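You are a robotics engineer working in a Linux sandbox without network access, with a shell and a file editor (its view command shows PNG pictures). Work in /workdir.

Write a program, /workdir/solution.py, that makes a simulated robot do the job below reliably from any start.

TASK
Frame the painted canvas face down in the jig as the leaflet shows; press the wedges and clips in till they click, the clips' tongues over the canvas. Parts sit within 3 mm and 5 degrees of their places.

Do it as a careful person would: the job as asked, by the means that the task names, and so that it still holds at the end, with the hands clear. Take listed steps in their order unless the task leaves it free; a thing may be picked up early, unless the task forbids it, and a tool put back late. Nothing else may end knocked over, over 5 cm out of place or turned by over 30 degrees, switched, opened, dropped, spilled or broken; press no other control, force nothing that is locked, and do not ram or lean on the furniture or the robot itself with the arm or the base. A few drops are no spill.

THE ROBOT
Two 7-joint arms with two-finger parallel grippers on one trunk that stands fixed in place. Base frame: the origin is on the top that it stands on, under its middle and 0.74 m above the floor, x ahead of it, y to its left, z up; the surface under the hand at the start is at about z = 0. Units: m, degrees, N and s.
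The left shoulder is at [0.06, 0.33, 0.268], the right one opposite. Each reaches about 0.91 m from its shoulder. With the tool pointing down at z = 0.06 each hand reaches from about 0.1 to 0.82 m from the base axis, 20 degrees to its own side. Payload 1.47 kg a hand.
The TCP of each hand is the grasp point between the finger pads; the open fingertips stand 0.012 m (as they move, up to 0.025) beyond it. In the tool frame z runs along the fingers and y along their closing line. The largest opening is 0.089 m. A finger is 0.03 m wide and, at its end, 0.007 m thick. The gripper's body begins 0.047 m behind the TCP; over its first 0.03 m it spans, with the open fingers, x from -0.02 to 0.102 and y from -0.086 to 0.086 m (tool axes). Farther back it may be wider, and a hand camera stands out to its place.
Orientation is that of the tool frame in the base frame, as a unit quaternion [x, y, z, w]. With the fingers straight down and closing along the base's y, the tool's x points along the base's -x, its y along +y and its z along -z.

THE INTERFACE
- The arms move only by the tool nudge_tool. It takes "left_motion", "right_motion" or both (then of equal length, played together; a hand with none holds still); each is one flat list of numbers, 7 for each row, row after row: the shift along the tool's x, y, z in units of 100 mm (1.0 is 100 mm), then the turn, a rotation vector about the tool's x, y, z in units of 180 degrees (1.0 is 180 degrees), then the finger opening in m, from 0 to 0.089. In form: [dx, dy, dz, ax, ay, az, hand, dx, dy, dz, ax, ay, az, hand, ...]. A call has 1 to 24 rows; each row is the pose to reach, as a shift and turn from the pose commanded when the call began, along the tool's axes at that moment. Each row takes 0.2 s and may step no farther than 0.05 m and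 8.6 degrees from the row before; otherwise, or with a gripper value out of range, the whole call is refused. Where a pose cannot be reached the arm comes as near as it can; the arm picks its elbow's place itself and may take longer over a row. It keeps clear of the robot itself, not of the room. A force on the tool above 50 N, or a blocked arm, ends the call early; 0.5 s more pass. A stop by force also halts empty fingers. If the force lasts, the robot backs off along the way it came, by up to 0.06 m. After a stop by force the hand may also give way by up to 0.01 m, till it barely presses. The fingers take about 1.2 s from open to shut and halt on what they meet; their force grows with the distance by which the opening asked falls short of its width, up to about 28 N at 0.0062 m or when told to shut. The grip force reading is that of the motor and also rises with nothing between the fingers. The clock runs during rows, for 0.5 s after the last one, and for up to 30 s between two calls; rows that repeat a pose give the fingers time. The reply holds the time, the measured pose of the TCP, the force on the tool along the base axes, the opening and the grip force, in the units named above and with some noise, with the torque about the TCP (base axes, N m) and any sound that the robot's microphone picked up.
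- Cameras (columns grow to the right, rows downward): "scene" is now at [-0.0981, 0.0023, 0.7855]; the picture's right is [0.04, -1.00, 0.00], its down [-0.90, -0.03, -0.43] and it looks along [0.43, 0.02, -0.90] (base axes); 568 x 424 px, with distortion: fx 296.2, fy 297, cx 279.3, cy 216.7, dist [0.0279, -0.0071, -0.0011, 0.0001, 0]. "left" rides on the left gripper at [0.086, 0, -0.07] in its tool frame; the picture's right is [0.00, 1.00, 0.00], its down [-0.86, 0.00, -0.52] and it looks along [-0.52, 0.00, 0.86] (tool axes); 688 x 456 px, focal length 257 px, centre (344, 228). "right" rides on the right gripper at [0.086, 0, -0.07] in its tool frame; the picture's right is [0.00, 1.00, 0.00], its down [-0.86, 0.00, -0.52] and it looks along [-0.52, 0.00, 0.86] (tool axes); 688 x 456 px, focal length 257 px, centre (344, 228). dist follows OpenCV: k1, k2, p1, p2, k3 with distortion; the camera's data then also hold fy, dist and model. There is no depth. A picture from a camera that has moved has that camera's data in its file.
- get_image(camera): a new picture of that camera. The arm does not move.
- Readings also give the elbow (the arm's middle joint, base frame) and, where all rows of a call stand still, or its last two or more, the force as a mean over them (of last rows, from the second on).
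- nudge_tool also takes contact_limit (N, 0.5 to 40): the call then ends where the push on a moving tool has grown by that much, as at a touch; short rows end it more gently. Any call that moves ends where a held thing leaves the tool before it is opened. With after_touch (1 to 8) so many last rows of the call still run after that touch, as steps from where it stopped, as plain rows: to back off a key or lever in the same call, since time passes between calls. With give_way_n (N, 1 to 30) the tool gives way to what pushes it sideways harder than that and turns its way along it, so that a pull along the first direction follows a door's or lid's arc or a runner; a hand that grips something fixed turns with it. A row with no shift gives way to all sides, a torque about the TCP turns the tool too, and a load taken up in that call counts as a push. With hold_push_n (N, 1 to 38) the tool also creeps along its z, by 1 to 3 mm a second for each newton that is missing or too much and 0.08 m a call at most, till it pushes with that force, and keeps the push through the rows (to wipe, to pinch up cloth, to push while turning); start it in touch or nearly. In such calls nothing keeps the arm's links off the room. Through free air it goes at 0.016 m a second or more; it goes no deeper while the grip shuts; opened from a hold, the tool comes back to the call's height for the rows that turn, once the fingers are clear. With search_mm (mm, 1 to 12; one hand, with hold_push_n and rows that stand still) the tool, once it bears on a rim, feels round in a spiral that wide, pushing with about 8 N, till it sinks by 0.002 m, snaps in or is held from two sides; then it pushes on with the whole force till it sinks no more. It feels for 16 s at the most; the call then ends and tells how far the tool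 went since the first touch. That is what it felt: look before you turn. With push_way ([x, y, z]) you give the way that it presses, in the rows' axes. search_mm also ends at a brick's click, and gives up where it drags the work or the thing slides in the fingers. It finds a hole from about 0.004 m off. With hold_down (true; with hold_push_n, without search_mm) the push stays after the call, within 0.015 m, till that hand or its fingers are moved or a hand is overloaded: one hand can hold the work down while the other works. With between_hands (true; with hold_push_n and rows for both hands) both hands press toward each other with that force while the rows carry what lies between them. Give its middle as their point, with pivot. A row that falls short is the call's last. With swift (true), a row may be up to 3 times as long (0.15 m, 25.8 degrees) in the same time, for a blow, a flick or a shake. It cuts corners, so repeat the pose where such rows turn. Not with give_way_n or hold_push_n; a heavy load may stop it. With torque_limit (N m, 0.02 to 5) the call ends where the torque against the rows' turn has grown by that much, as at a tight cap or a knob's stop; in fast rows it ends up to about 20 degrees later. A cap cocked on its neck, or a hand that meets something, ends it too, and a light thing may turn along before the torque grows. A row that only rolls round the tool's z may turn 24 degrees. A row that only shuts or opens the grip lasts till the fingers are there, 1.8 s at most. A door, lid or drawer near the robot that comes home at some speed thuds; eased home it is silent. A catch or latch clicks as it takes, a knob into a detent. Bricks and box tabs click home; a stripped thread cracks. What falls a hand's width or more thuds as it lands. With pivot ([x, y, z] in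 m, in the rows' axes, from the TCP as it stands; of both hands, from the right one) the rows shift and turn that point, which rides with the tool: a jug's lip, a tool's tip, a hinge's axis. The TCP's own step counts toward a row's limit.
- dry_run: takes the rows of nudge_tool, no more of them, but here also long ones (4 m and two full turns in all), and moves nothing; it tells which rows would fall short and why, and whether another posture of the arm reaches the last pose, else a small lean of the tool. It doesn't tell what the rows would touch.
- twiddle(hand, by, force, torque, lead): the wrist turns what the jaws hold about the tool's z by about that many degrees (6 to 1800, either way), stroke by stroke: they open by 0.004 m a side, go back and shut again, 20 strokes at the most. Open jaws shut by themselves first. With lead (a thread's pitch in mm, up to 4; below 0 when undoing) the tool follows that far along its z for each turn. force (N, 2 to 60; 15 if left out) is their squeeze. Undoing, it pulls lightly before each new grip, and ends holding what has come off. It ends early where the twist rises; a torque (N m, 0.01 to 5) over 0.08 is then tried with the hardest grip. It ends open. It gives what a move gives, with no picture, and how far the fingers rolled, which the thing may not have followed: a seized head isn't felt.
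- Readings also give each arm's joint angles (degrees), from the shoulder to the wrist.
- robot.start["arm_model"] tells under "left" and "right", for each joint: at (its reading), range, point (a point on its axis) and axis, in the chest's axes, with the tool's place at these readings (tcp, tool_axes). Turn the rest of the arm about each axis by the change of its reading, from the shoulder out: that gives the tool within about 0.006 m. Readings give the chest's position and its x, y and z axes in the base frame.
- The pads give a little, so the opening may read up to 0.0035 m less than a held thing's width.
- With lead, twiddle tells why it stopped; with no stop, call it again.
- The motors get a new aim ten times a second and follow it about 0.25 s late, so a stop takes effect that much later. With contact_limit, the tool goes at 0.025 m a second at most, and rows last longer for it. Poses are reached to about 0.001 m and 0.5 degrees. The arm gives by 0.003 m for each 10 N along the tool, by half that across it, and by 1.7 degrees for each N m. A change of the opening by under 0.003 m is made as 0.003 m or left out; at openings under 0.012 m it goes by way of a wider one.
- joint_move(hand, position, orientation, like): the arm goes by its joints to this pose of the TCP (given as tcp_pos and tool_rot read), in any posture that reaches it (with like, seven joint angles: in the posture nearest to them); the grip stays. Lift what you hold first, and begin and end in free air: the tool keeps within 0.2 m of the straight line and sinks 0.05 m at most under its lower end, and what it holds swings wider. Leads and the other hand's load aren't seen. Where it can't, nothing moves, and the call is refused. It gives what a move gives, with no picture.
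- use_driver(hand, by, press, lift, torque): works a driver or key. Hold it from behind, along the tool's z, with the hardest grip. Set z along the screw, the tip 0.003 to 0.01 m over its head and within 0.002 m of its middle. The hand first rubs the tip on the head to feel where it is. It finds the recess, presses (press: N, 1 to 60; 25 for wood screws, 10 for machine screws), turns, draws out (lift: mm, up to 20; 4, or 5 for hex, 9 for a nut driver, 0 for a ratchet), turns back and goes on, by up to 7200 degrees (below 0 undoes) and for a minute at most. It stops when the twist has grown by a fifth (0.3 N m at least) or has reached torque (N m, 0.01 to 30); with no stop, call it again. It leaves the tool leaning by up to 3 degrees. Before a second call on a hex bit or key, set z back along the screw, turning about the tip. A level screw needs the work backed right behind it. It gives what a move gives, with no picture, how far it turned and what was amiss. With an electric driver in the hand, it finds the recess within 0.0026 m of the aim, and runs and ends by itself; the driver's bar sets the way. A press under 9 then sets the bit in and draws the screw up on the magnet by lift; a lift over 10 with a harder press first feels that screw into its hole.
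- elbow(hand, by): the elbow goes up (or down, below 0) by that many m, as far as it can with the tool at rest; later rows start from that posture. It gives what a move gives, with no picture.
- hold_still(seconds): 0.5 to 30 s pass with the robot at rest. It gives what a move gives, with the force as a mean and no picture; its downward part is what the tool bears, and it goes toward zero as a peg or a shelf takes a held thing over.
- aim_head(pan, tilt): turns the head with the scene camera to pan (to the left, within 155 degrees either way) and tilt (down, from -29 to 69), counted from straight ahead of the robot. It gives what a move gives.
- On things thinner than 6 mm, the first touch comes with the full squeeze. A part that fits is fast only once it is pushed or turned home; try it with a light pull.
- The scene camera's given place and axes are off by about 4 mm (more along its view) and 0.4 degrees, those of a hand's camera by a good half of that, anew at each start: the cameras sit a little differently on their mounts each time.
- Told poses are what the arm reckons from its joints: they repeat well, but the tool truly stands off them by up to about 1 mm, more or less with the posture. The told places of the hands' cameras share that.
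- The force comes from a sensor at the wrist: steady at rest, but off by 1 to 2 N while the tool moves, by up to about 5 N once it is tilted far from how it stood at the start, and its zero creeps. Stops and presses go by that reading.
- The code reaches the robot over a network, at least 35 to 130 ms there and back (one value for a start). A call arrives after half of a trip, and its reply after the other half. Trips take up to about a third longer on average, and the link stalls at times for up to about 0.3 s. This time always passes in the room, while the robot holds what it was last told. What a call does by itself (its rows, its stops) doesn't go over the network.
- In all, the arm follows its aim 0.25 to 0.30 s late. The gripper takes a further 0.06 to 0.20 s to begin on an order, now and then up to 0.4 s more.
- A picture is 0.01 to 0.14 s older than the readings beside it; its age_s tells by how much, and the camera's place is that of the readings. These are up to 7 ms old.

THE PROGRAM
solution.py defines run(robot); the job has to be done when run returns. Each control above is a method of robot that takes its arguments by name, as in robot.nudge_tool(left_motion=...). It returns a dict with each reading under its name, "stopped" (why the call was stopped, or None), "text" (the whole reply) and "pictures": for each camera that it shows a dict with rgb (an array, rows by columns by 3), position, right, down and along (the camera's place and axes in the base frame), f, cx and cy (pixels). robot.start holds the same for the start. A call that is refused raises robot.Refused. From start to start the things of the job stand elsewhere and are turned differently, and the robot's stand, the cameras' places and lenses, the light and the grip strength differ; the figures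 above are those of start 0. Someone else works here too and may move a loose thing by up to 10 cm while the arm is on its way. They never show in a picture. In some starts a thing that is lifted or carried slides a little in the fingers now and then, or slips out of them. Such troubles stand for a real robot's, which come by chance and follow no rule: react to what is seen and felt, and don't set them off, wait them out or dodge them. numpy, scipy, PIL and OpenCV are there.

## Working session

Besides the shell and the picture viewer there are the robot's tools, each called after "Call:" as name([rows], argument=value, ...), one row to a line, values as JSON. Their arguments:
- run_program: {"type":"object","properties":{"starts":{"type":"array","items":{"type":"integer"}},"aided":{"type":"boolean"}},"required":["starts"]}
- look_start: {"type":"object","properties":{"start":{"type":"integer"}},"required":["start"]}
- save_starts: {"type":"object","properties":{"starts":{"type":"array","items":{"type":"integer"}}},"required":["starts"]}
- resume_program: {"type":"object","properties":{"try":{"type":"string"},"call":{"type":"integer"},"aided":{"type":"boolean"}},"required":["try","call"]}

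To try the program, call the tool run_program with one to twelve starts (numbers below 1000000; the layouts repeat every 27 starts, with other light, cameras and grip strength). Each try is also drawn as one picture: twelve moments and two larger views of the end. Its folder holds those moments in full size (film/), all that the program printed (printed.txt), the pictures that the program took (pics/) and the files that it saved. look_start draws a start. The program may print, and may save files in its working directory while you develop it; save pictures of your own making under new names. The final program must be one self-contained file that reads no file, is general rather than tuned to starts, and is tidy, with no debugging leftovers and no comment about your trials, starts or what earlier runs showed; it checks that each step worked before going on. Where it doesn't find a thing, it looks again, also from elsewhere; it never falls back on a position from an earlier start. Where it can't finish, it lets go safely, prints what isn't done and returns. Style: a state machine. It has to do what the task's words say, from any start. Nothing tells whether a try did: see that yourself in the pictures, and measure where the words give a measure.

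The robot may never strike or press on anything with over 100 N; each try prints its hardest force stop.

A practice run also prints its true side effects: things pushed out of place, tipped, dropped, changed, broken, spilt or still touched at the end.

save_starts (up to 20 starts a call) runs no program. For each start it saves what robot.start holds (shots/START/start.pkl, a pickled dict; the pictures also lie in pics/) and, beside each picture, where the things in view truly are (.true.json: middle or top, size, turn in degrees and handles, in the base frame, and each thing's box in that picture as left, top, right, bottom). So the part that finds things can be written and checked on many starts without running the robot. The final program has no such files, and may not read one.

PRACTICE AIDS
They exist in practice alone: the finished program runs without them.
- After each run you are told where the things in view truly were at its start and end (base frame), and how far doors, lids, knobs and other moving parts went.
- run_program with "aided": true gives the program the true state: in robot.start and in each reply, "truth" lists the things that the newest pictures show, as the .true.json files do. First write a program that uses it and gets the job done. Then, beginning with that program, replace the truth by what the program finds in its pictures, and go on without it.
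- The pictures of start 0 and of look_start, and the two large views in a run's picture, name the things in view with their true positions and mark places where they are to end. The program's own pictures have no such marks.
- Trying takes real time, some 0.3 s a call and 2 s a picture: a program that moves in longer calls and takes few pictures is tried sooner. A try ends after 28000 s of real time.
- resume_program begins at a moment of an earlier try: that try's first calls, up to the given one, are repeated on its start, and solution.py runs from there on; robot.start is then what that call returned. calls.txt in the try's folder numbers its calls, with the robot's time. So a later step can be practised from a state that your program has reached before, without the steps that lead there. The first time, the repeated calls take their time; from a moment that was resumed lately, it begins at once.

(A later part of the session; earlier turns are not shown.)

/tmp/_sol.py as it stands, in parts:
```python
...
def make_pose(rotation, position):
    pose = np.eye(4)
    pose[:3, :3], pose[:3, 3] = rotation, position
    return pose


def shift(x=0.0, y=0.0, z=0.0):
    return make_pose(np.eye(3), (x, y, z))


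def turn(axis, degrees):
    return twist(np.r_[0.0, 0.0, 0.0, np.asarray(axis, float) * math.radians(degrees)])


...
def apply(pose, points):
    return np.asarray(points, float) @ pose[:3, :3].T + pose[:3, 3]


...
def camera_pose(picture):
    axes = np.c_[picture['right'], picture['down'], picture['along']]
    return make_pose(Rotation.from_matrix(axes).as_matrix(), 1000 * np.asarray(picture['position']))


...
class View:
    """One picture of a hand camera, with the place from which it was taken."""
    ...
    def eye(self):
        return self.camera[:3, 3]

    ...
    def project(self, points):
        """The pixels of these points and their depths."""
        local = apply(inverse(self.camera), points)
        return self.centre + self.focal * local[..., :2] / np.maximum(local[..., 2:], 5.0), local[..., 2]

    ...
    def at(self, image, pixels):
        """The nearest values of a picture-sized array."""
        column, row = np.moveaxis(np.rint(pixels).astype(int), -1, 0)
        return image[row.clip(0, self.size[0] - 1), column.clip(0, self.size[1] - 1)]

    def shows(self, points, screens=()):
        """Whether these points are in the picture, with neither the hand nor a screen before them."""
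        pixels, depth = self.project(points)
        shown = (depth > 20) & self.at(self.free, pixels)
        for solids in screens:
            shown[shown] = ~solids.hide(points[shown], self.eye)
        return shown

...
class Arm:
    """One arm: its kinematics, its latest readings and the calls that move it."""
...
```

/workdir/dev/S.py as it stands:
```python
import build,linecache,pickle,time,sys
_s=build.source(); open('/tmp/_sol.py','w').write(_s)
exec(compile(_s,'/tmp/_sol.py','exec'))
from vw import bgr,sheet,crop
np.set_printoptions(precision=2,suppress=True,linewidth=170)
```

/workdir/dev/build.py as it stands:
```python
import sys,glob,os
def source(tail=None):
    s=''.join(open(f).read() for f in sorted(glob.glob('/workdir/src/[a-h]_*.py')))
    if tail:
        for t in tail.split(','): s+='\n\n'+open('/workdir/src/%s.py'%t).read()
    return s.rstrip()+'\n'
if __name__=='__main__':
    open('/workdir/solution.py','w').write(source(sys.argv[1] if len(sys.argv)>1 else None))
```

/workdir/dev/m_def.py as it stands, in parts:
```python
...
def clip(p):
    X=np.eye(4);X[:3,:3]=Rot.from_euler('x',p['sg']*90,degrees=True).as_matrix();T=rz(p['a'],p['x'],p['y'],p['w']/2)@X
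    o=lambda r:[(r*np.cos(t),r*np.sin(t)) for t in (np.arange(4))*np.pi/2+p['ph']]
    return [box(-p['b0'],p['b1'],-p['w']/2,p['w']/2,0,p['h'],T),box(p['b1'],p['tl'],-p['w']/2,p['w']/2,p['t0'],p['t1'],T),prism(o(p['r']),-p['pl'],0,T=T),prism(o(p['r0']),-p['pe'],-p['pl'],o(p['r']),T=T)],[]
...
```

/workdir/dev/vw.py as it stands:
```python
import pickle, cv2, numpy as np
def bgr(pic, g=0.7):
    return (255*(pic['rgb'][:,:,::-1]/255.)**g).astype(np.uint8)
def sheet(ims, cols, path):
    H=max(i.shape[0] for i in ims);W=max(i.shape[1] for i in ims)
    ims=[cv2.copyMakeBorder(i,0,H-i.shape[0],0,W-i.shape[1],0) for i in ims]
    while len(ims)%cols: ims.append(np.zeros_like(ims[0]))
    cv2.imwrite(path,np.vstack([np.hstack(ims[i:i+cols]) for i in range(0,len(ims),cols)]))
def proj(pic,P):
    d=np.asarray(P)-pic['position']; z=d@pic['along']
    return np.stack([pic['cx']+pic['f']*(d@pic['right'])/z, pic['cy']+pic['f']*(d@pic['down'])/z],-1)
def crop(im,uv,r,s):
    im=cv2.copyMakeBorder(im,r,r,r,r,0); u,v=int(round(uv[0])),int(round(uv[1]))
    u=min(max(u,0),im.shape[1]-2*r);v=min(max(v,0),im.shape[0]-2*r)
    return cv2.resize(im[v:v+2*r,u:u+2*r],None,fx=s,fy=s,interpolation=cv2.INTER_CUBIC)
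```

View /workdir/pics/m1.png

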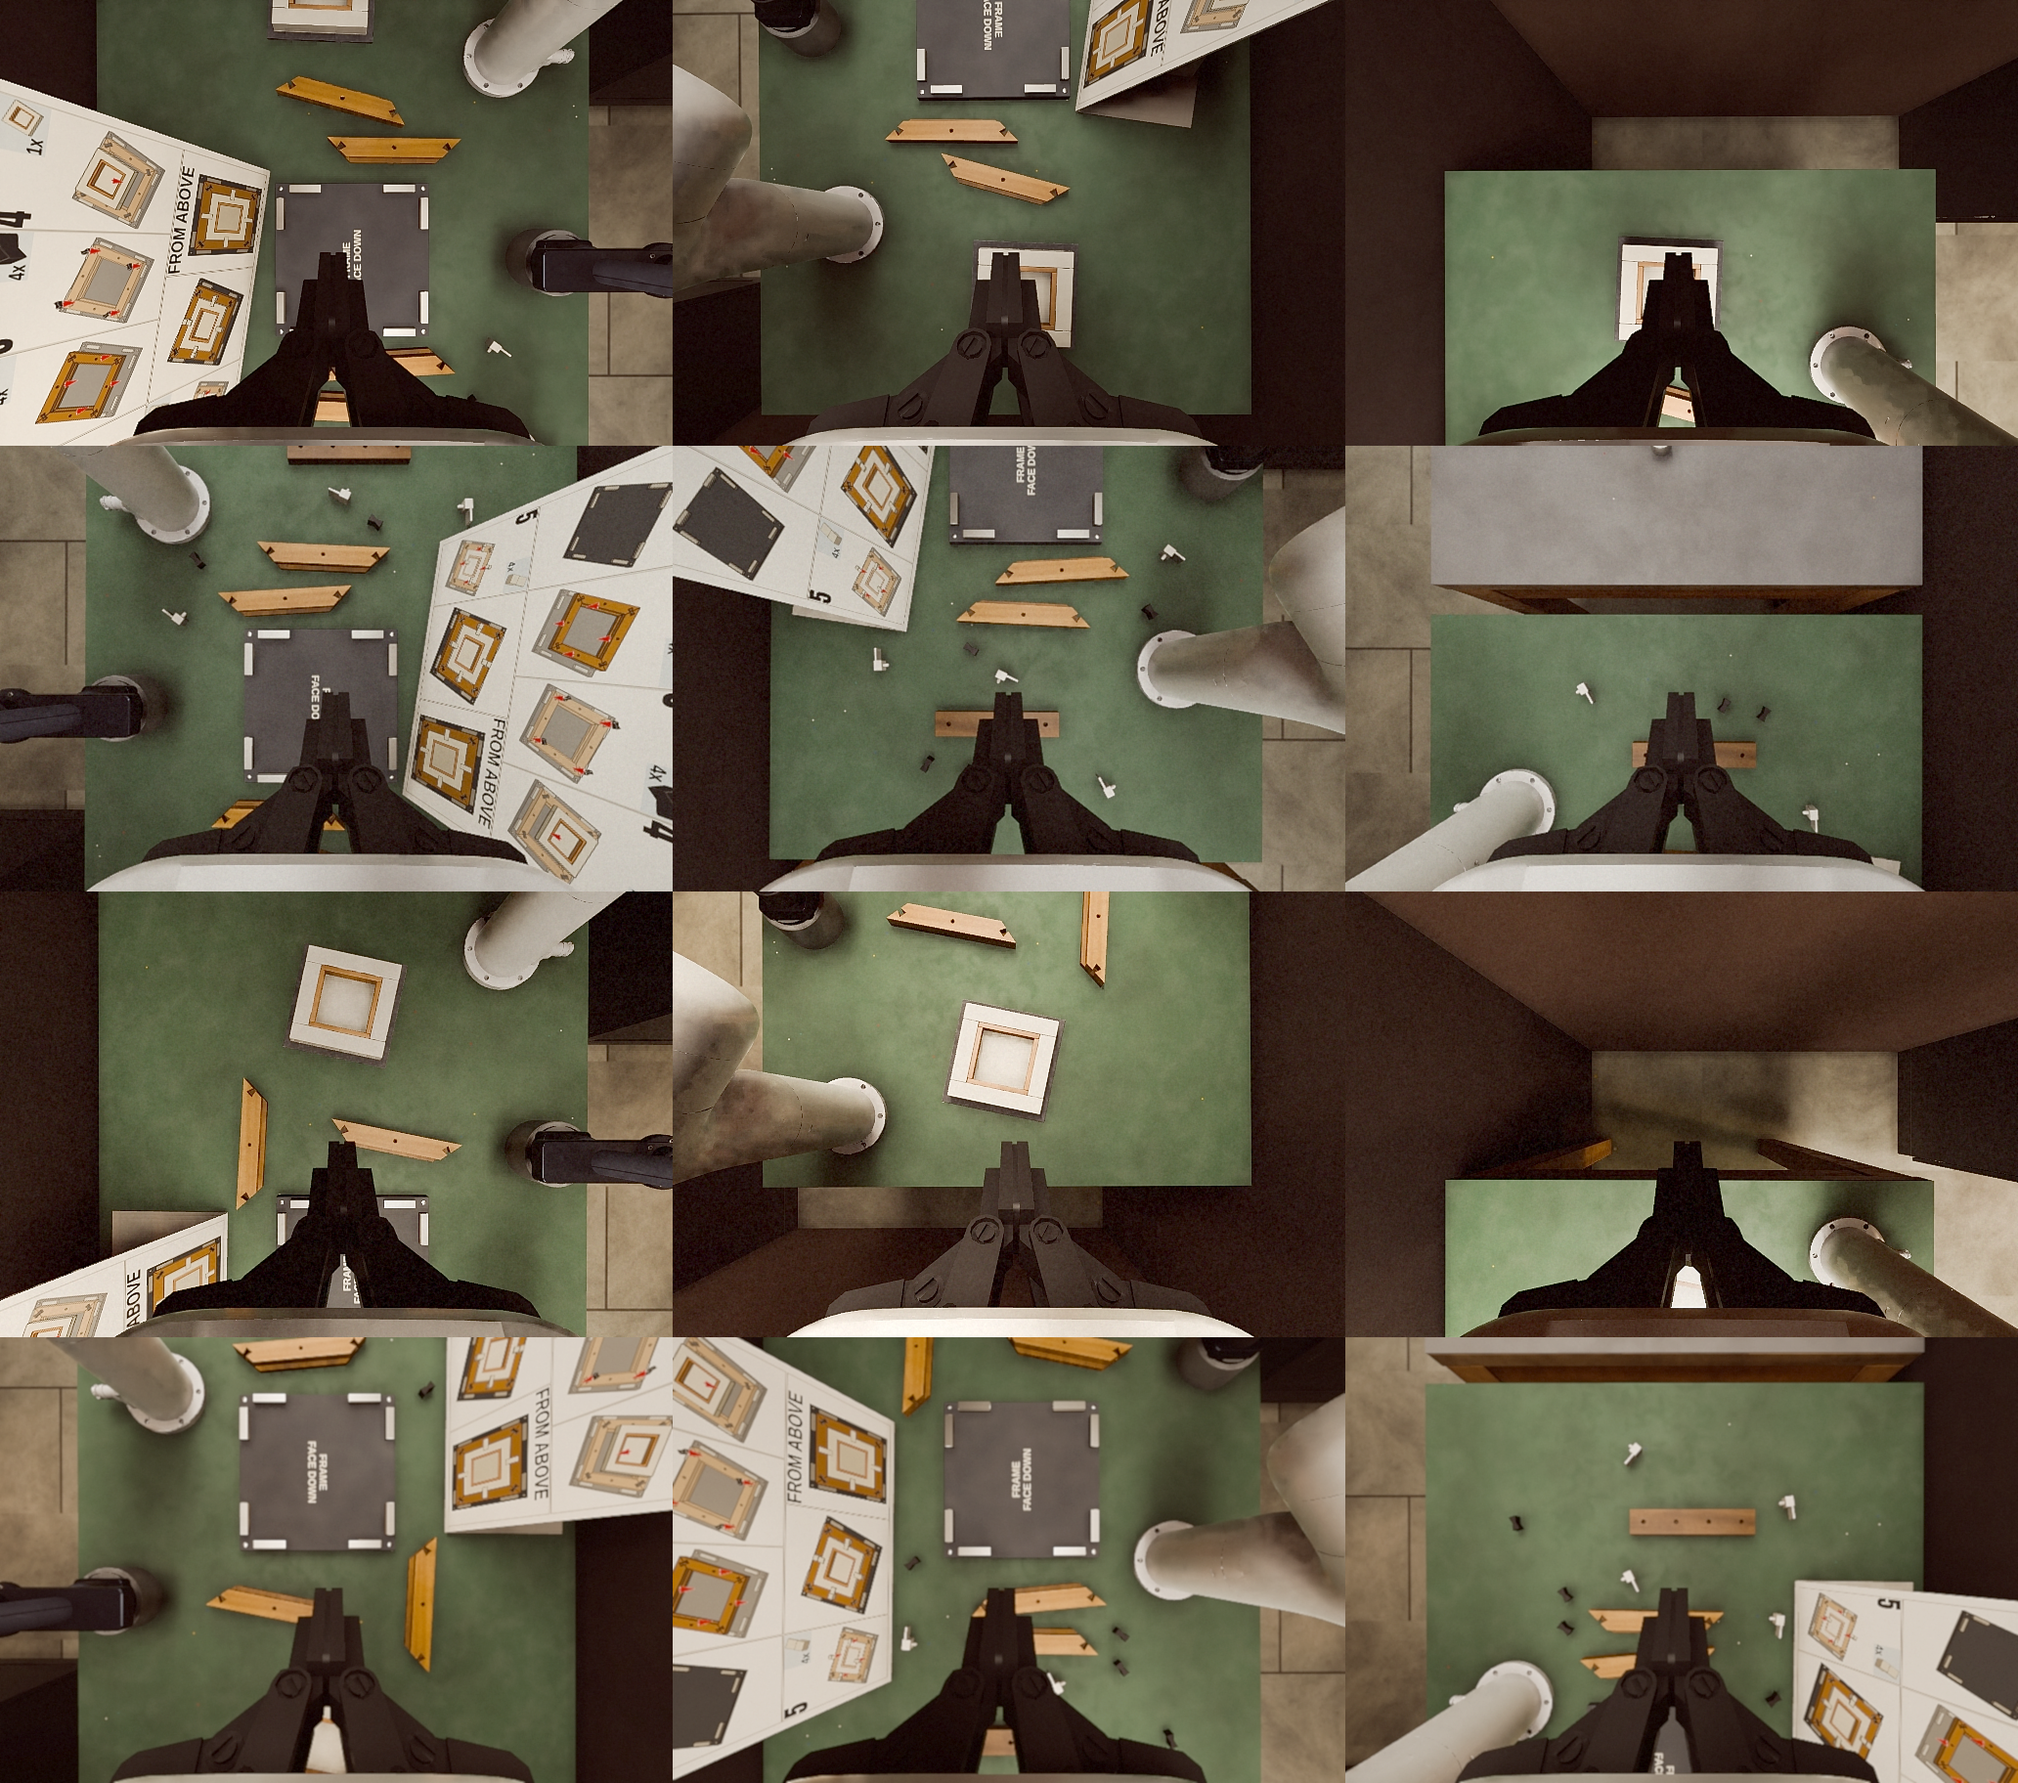

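```bash
cd /workdir/dev; python3 -c "
from S import *
L=pickle.load(open('/workdir/runs/005_start1/log.pkl','rb'))
for h in ('right','left'):
    ls=[l for l in L if l['hand']==h]
    tools=[make_pose(Rotation.from_quat(l['last'][h+'_tool_rot']).as_matrix(),np.array(l['last'][h+'_tcp_pos'])*1000) for l in ls]
    cams=[camera_pose(l['pic']) for l in ls]
    A=np.concatenate([np.c_[t[:3,:3],np.eye(3)*[1,1,0]] for t in tools]);b=np.concatenate([c[:3,3]-t[:3,3] for c,t in zip(cams,tools)])
    x=np.linalg.lstsq(A,b,rcond=None)[0];print(h,x,(b-A@x).reshape(-1,3).std(0))
    for l,t,c in zip(ls,tools,cams):
        print(l['tag'],t[:3,3].round(),'cam-tcp',c[:3,3]-t[:3,3]-t[:3,:3]@x[:3],'tcp-cmd',t[:3,3]-l['cmd'][0]*1000,'cam-cmd',c[:3,3]-l['cmd'][0]*1000-l['cmd'][1]@x[:3])
" | cut -c1-200 | awk 'NR<26 || (NR>32 && NR<50)'
```

```text
right [ 85.72   0.   -70.1    0.45  -0.8    0.  ] [0.18 0.17 0.2 ]
jigyaw [ 320. -100.  160.] cam-tcp [ 0.38 -0.83 -0.27] tcp-cmd [-0.2  0.1  0.1] cam-cmd [ 0.32 -0.7   0.  ]
jigyaw [ 320. -100.  160.] cam-tcp [ 0.52 -0.92  0.13] tcp-cmd [ 0.2  0.2 -0.5] cam-cmd [ 0.3  -0.62 -0.5 ]
jigyaw [ 320. -100.  160.] cam-tcp [ 0.48 -0.67  0.2 ] tcp-cmd [ 0.   0.3 -0.4] cam-cmd [ 0.48 -0.4  -0.2 ]
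jigyaw [ 320. -100.  160.] cam-tcp [ 0.7  -0.98  0.36] tcp-cmd [-0.2  0.3 -0.1] cam-cmd [ 0.5  -0.48  0.5 ]
jigyaw [ 321. -100.   70.] cam-tcp [ 0.16 -0.88  0.04] tcp-cmd [0.6 0.2 0.1] cam-cmd [ 1.1  -0.38  0.5 ]
jigyaw [ 320. -100.   70.] cam-tcp [ 0.22 -0.77  0.13] tcp-cmd [ 0.1 -0.1 -0.1] cam-cmd [ 0.18 -0.7   0.2 ]
jigyaw [ 320. -100.   70.] cam-tcp [ 0.32 -0.62  0.08] tcp-cmd [ 0.3  0.1 -0.2] cam-cmd [ 0.4  -0.62  0.  ]
jigyaw [ 320. -100.   70.] cam-tcp [ 0.46 -0.64 -0.02] tcp-cmd [ 0.3 -0.2 -0.2] cam-cmd [ 0.62 -0.7  -0.4 ]
jigtop [ 388. -100.  120.] cam-tcp [ 0.44 -0.59 -0.33] tcp-cmd [ 0.14 -0.5   0.4 ] cam-cmd [ 0.31 -1.5  -0.03]
jigtop [ 320. -168.  119.] cam-tcp [ 0.34 -0.77  0.07] tcp-cmd [ 0.5  -0.44 -0.7 ] cam-cmd [ 0.5  -1.21 -0.63]
jigside [430. -91.  60.] cam-tcp [ 0.32 -0.94  0.05] tcp-cmd [0.4  0.49 0.  ] cam-cmd [ 0.8  -0.55  0.28]
jigside [384. -40.  50.] cam-tcp [ 0.62 -0.82  0.13] tcp-cmd [ 0.4 -0.1  0.2] cam-cmd [ 0.88 -1.2   0.5 ]
mold [ 304. -282.   45.] cam-tcp [ 0.42 -1.02 -0.27] tcp-cmd [-0.2  0.5  0.1] cam-cmd [ 0.08 -0.8   0.  ]
mold [ 352. -302.   45.] cam-tcp [ 0.22 -1.09  0.37] tcp-cmd [ 0.48 -0.12 -0.2 ] cam-cmd [ 0.67 -1.33  0.3 ]
mold [ 370. -309.   45.] cam-tcp [ 0.44 -0.72 -0.36] tcp-cmd [ 0.5 -0.1  0. ] cam-cmd [ 0.8  -1.12  0.  ]
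mold [ 370. -369.   45.] cam-tcp [ 0.44 -0.62  0.04] tcp-cmd [ 0.4 -0.3 -0.1] cam-cmd [ 0.7  -1.22  0.3 ]
mold [ 276. -371.   45.] cam-tcp [ 0.84 -1.02  0.14] tcp-cmd [ 0.3  0.7 -0.4] cam-cmd [ 1.   -0.62  0.1 ]
mold [ 276. -322.   75.] cam-tcp [ 0.54 -0.82  0.08] tcp-cmd [ 0.3 -0.2 -0. ] cam-cmd [ 0.5  -1.12  0.2 ]
mold [ 320. -250.   75.] cam-tcp [ 0.5  -0.88 -0.17] tcp-cmd [ 0.4 -0.2  0. ] cam-cmd [ 1.   -1.18 -0.3 ]
canvas [ 284. -494.   60.] cam-tcp [ 0.52 -0.72  0.03] tcp-cmd [ 0.3 -0.1 -0.5] cam-cmd [ 0.68 -1.1  -0.3 ]
canvas [ 214. -493.   90.] cam-tcp [ 0.57 -1.36 -0.13] tcp-cmd [ 0.67  0.6  -0.1 ] cam-cmd [ 1.   -0.3  -0.09]
canvas [ 280. -514.   80.] cam-tcp [ 0.5  -0.78 -0.12] tcp-cmd [ 0.3 -0.2 -0.2] cam-cmd [ 0.7  -0.88 -0.2 ]
canvas [ 277. -525.   80.] cam-tcp [ 0.29 -0.84  0.17] tcp-cmd [ 0.   0.3 -0.5] cam-cmd [ 0.24 -0.74 -0.1 ]
fingers [ 421. -520.   80.] cam-tcp [ 0.08 -0.6  -0.2 ] tcp-cmd [0.6 0.1 0.2] cam-cmd [ 0.68 -0.3   0.  ]
left [ 85.5   -0.05 -72.25   0.01  -0.14   0.  ] [0.27 0.21 0.22]
jigyaw [ 318. -100.  162.] cam-tcp [-0.19 -0.01 -0.29] tcp-cmd [-2.  -0.5  1.5] cam-cmd [-1.9  -0.05  1.55]
jigyaw [ 318. -100.  161.] cam-tcp [-0.15  0.29 -0.11] tcp-cmd [-1.9 -0.3  1.4] cam-cmd [-2.55  0.3   1.65]
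jigyaw [ 318. -100.  162.] cam-tcp [ 0.24 -0.14 -0.22] tcp-cmd [-1.6 -0.4  1.9] cam-cmd [-1.5  -1.05  1.85]
jigyaw [ 318. -100.  162.] cam-tcp [-0.09 -0.21  0.02] tcp-cmd [-1.6 -0.2  1.6] cam-cmd [-1.55 -0.1   1.25]
jigyaw [ 318. -100.   71.] cam-tcp [-0.24 -0.01 -0.11] tcp-cmd [-1.6 -0.4  1. ] cam-cmd [-1.35 -0.2   0.65]
jigyaw [ 319. -100.   72.] cam-tcp [ 0.34  0.06 -0.32] tcp-cmd [-1.4 -0.5  1.5] cam-cmd [-1.2  -0.35  1.35]
jigyaw [ 318. -100.   72.] cam-tcp [ 0.19 -0.3   0.01] tcp-cmd [-2.   0.1  1.6] cam-cmd [-2.05  0.    1.85]
jigyaw [ 318. -100.   72.] cam-tcp [-0.01 -0.06  0.2 ] tcp-cmd [-1.6 -0.3  1.7] cam-cmd [-1.9   0.15  1.55]
wedge [463. 133.  41.] cam-tcp [-0.2  -0.52  0.15] tcp-cmd [-0.9 -0.4  0.7] cam-cmd [-1.1  -0.75  0.85]
wedge [410. 165.  40.] cam-tcp [ 0.11  0.   -0.14] tcp-cmd [-1.43 -0.83  0.3 ] cam-cmd [-1.35 -0.18  0.9 ]
wedge [354. 173.  40.] cam-tcp [-0.5  -0.25 -0.27] tcp-cmd [-0.88 -0.67  0.5 ] cam-cmd [-1.49 -0.61  0.8 ]
wedge [291. 132.  41.] cam-tcp [ 0.44 -0.11 -0.12] tcp-cmd [-1.4 -0.8  0.8] cam-cmd [-1.1  -0.65  0.85]
wedge [343. 120.  41.] cam-tcp [-0.12 -0.17  0.08] tcp-cmd [-0.77 -0.7   0.7 ] cam-cmd [-0.57 -0.93  0.3 ]
wedge [388.  66.  41.] cam-tcp [ 0.07 -0.47 -0.03] tcp-cmd [-1.61 -0.67  0.7 ] cam-cmd [-0.96 -0.64 -0.  ]
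clip [351. 381.  41.] cam-tcp [ 0.45 -0.44  0.04] tcp-cmd [-0.92 -0.98  0.6 ] cam-cmd [ 0.11 -1.17  0.6 ]
clip [312. 384.  40.] cam-tcp [ 0.03 -0.16  0.09] tcp-cmd [-0.48 -0.93 -0.1 ] cam-cmd [-0.31 -1.24  0.1 ]
```

```bash
cd /workdir/dev; cat > tr.py <<'EOF'
from S import *
import json,os,glob
class Rb:
    class Refused(Exception): pass
def truth_pose(t):
    n=t['name'];c=np.array(t['centre'])*1000;y=t['yaw']
    B=shift(c[0],c[1],t['foot_top_z'][0]*1000)@turn(Z,y)
    if n=='frame molding': return 'moulding',B@shift(0,-18.5,0)
    if n=='corner wedge': return 'wedge',B@turn(Z,45)
    if n=='painted canvas': return 'canvas',B
    if n=='felt pad': return 'pad',B
    if n=='clip block': return 'block',B@turn(Z,90)
    if n=='framing leaflet': return 'leaflet',B@turn(Z,90)@shift(-95,0,0)
    if n=='canvas clip': return 'clip',B
    return n,B
def start_views(k):
    rb=Rb(); rb.start=pickle.load(open('/workdir/shots/%d/start.pkl'%k,'rb'))
    out=[]
    for n in ('left','right'):
        a=Arm(rb,n); out.append(View(a,rb.start['pictures'][n],a.width))
    T={}
    for f in glob.glob('/workdir/shots/%d/pics/*.true.json'%k):
        for t in json.load(open(f))['things']: T[(t['name'],tuple(t['centre']))]=t
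    return out,list(T.values())
EOF
python3 - <<'EOF'
from tr import *
rows={}
ims=[]
for k in range(27):
    vs,T=start_views(k)
    for v in vs:
        rgb=cv2.blur(v.rgb.astype(np.float32),(2,2))
        r,g,b=rgb.transpose(2,0,1)
        gr=(g-r)/(g+r+20); m=(gr>0.03)&(g>b)&v.free
        mat=np.median(rgb[m],0)
        s='%2d %5s grain %.2f mat %s'%(k,v.arm.name,v.grain,mat.round())
        for kind in ('moulding','block','canvas','wedge'):
            c=[]
            for t in T:
                kk,P=truth_pose(t)
                if kk!=kind: continue
                pts={'moulding':[(x,15,17) for x in (-50,-30,30,50)],'block':[(x,0,14) for x in (-50,0,50)],'canvas':[(64,0,17),(0,64,17),(-64,0,17),(0,-64,17)],'wedge':[(0,0,10)]}[kind]
                p=apply(P,pts);ok=v.shows(p)
                if ok.any(): c.append(np.median(v.at(rgb,v.project(p[ok])[0]),0))
            if c: s+=' %s %s'%(kind[:4],np.median(c,0).round())
        if k%2: print(s)
        if v.arm.name=='left' and k%3==1: ims.append(cv2.resize(np.hstack([bgr(dict(rgb=v.rgb),1.0),cv2.cvtColor(np.clip(128+gr*700,0,255).astype(np.uint8),cv2.COLOR_GRAY2BGR)]),None,fx=.7,fy=.7))
sheet(ims,2,'/workdir/pics/m1.png')
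EOF
```

```text
 1  left grain 0.08 mat [71. 82. 57.] moul [203. 141.  84.] bloc [150. 105.  76.] wedg [14.  6.  3.]
 1 right grain 0.10 mat [51. 60. 41.] moul [179. 116.  52.] bloc [129.  86.  57.] canv [205. 195. 182.] wedg [24. 16. 14.]
 3  left grain 0.07 mat [73. 94. 68.]
 3 right grain 0.12 mat [66. 82. 56.]
 5  left grain 0.07 mat [101. 117.  84.] moul [254. 196. 140.] bloc [204. 148. 110.]
 5 right grain 0.14 mat [52. 60. 40.] moul [189. 134.  84.] canv [196. 182. 169.]
 7  left grain 0.07 mat [82. 92. 62.]
 7 right grain 0.06 mat [62. 71. 47.]
 9  left grain 0.14 mat [69. 76. 48.] moul [167. 106.  37.] bloc [134.  89.  47.] wedg [77. 65. 55.]
 9 right grain 0.17 mat [62. 71. 44.] moul [187. 131.  64.] bloc [121.  78.  45.] canv [224. 220. 206.] wedg [59. 48. 39.]
11  left grain 0.09 mat [68. 82. 60.] moul [201. 146.  93.] bloc [146. 105.  76.] wedg [57. 49. 45.]
11 right grain 0.13 mat [45. 52. 37.] moul [168. 116.  66.] canv [179. 169. 160.] wedg [7. 1. 1.]
13  left grain 0.09 mat [ 92. 105.  68.] moul [221. 166. 114.] bloc [184. 138.  98.] wedg [66. 52. 43.]
13 right grain 0.15 mat [59. 65. 40.] moul [174. 121.  72.] bloc [154. 106.  68.] canv [166. 153. 138.] wedg [20. 12.  9.]
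15  left grain 0.15 mat [63. 71. 46.] moul [181. 133.  80.] bloc [130.  86.  52.] wedg [56. 46. 38.]
15 right grain 0.10 mat [60. 65. 37.] moul [205. 130.  67.] canv [221. 192. 169.] wedg [24. 13.  8.]
17  left grain 0.09 mat [ 88. 106.  72.] moul [196. 150. 103.] bloc [160. 119.  82.] wedg [14.  7.  3.]
17 right grain 0.07 mat [61. 73. 47.] moul [190. 145.  95.] wedg [33. 25. 20.]
19  left grain 0.08 mat [ 94. 107.  68.] bloc [169. 121.  83.] wedg [44. 32. 24.]
19 right grain 0.12 mat [62. 68. 40.] moul [174. 110.  47.] bloc [142.  94.  60.] canv [173. 156. 137.] wedg [27. 17. 12.]
21  left grain 0.12 mat [74. 86. 58.] moul [192. 144.  98.] bloc [151. 105.  71.] wedg [52. 41. 37.]
21 right grain 0.17 mat [57. 65. 42.] moul [187. 126.  65.] bloc [144. 101.  66.] canv [200. 192. 178.] wedg [30. 21. 17.]
23  left grain 0.08 mat [79. 92. 61.] moul [198. 151. 104.] bloc [144. 102.  69.] wedg [43. 45. 30.]
23 right grain 0.10 mat [58. 64. 40.] moul [177. 120.  65.] canv [175. 162. 146.] wedg [18. 10.  7.]
25  left grain 0.13 mat [67. 78. 46.] moul [188. 128.  60.] wedg [22. 14. 10.]
25 right grain 0.08 mat [79. 90. 55.] moul [196. 131.  54.] wedg [54. 44. 31.]
```

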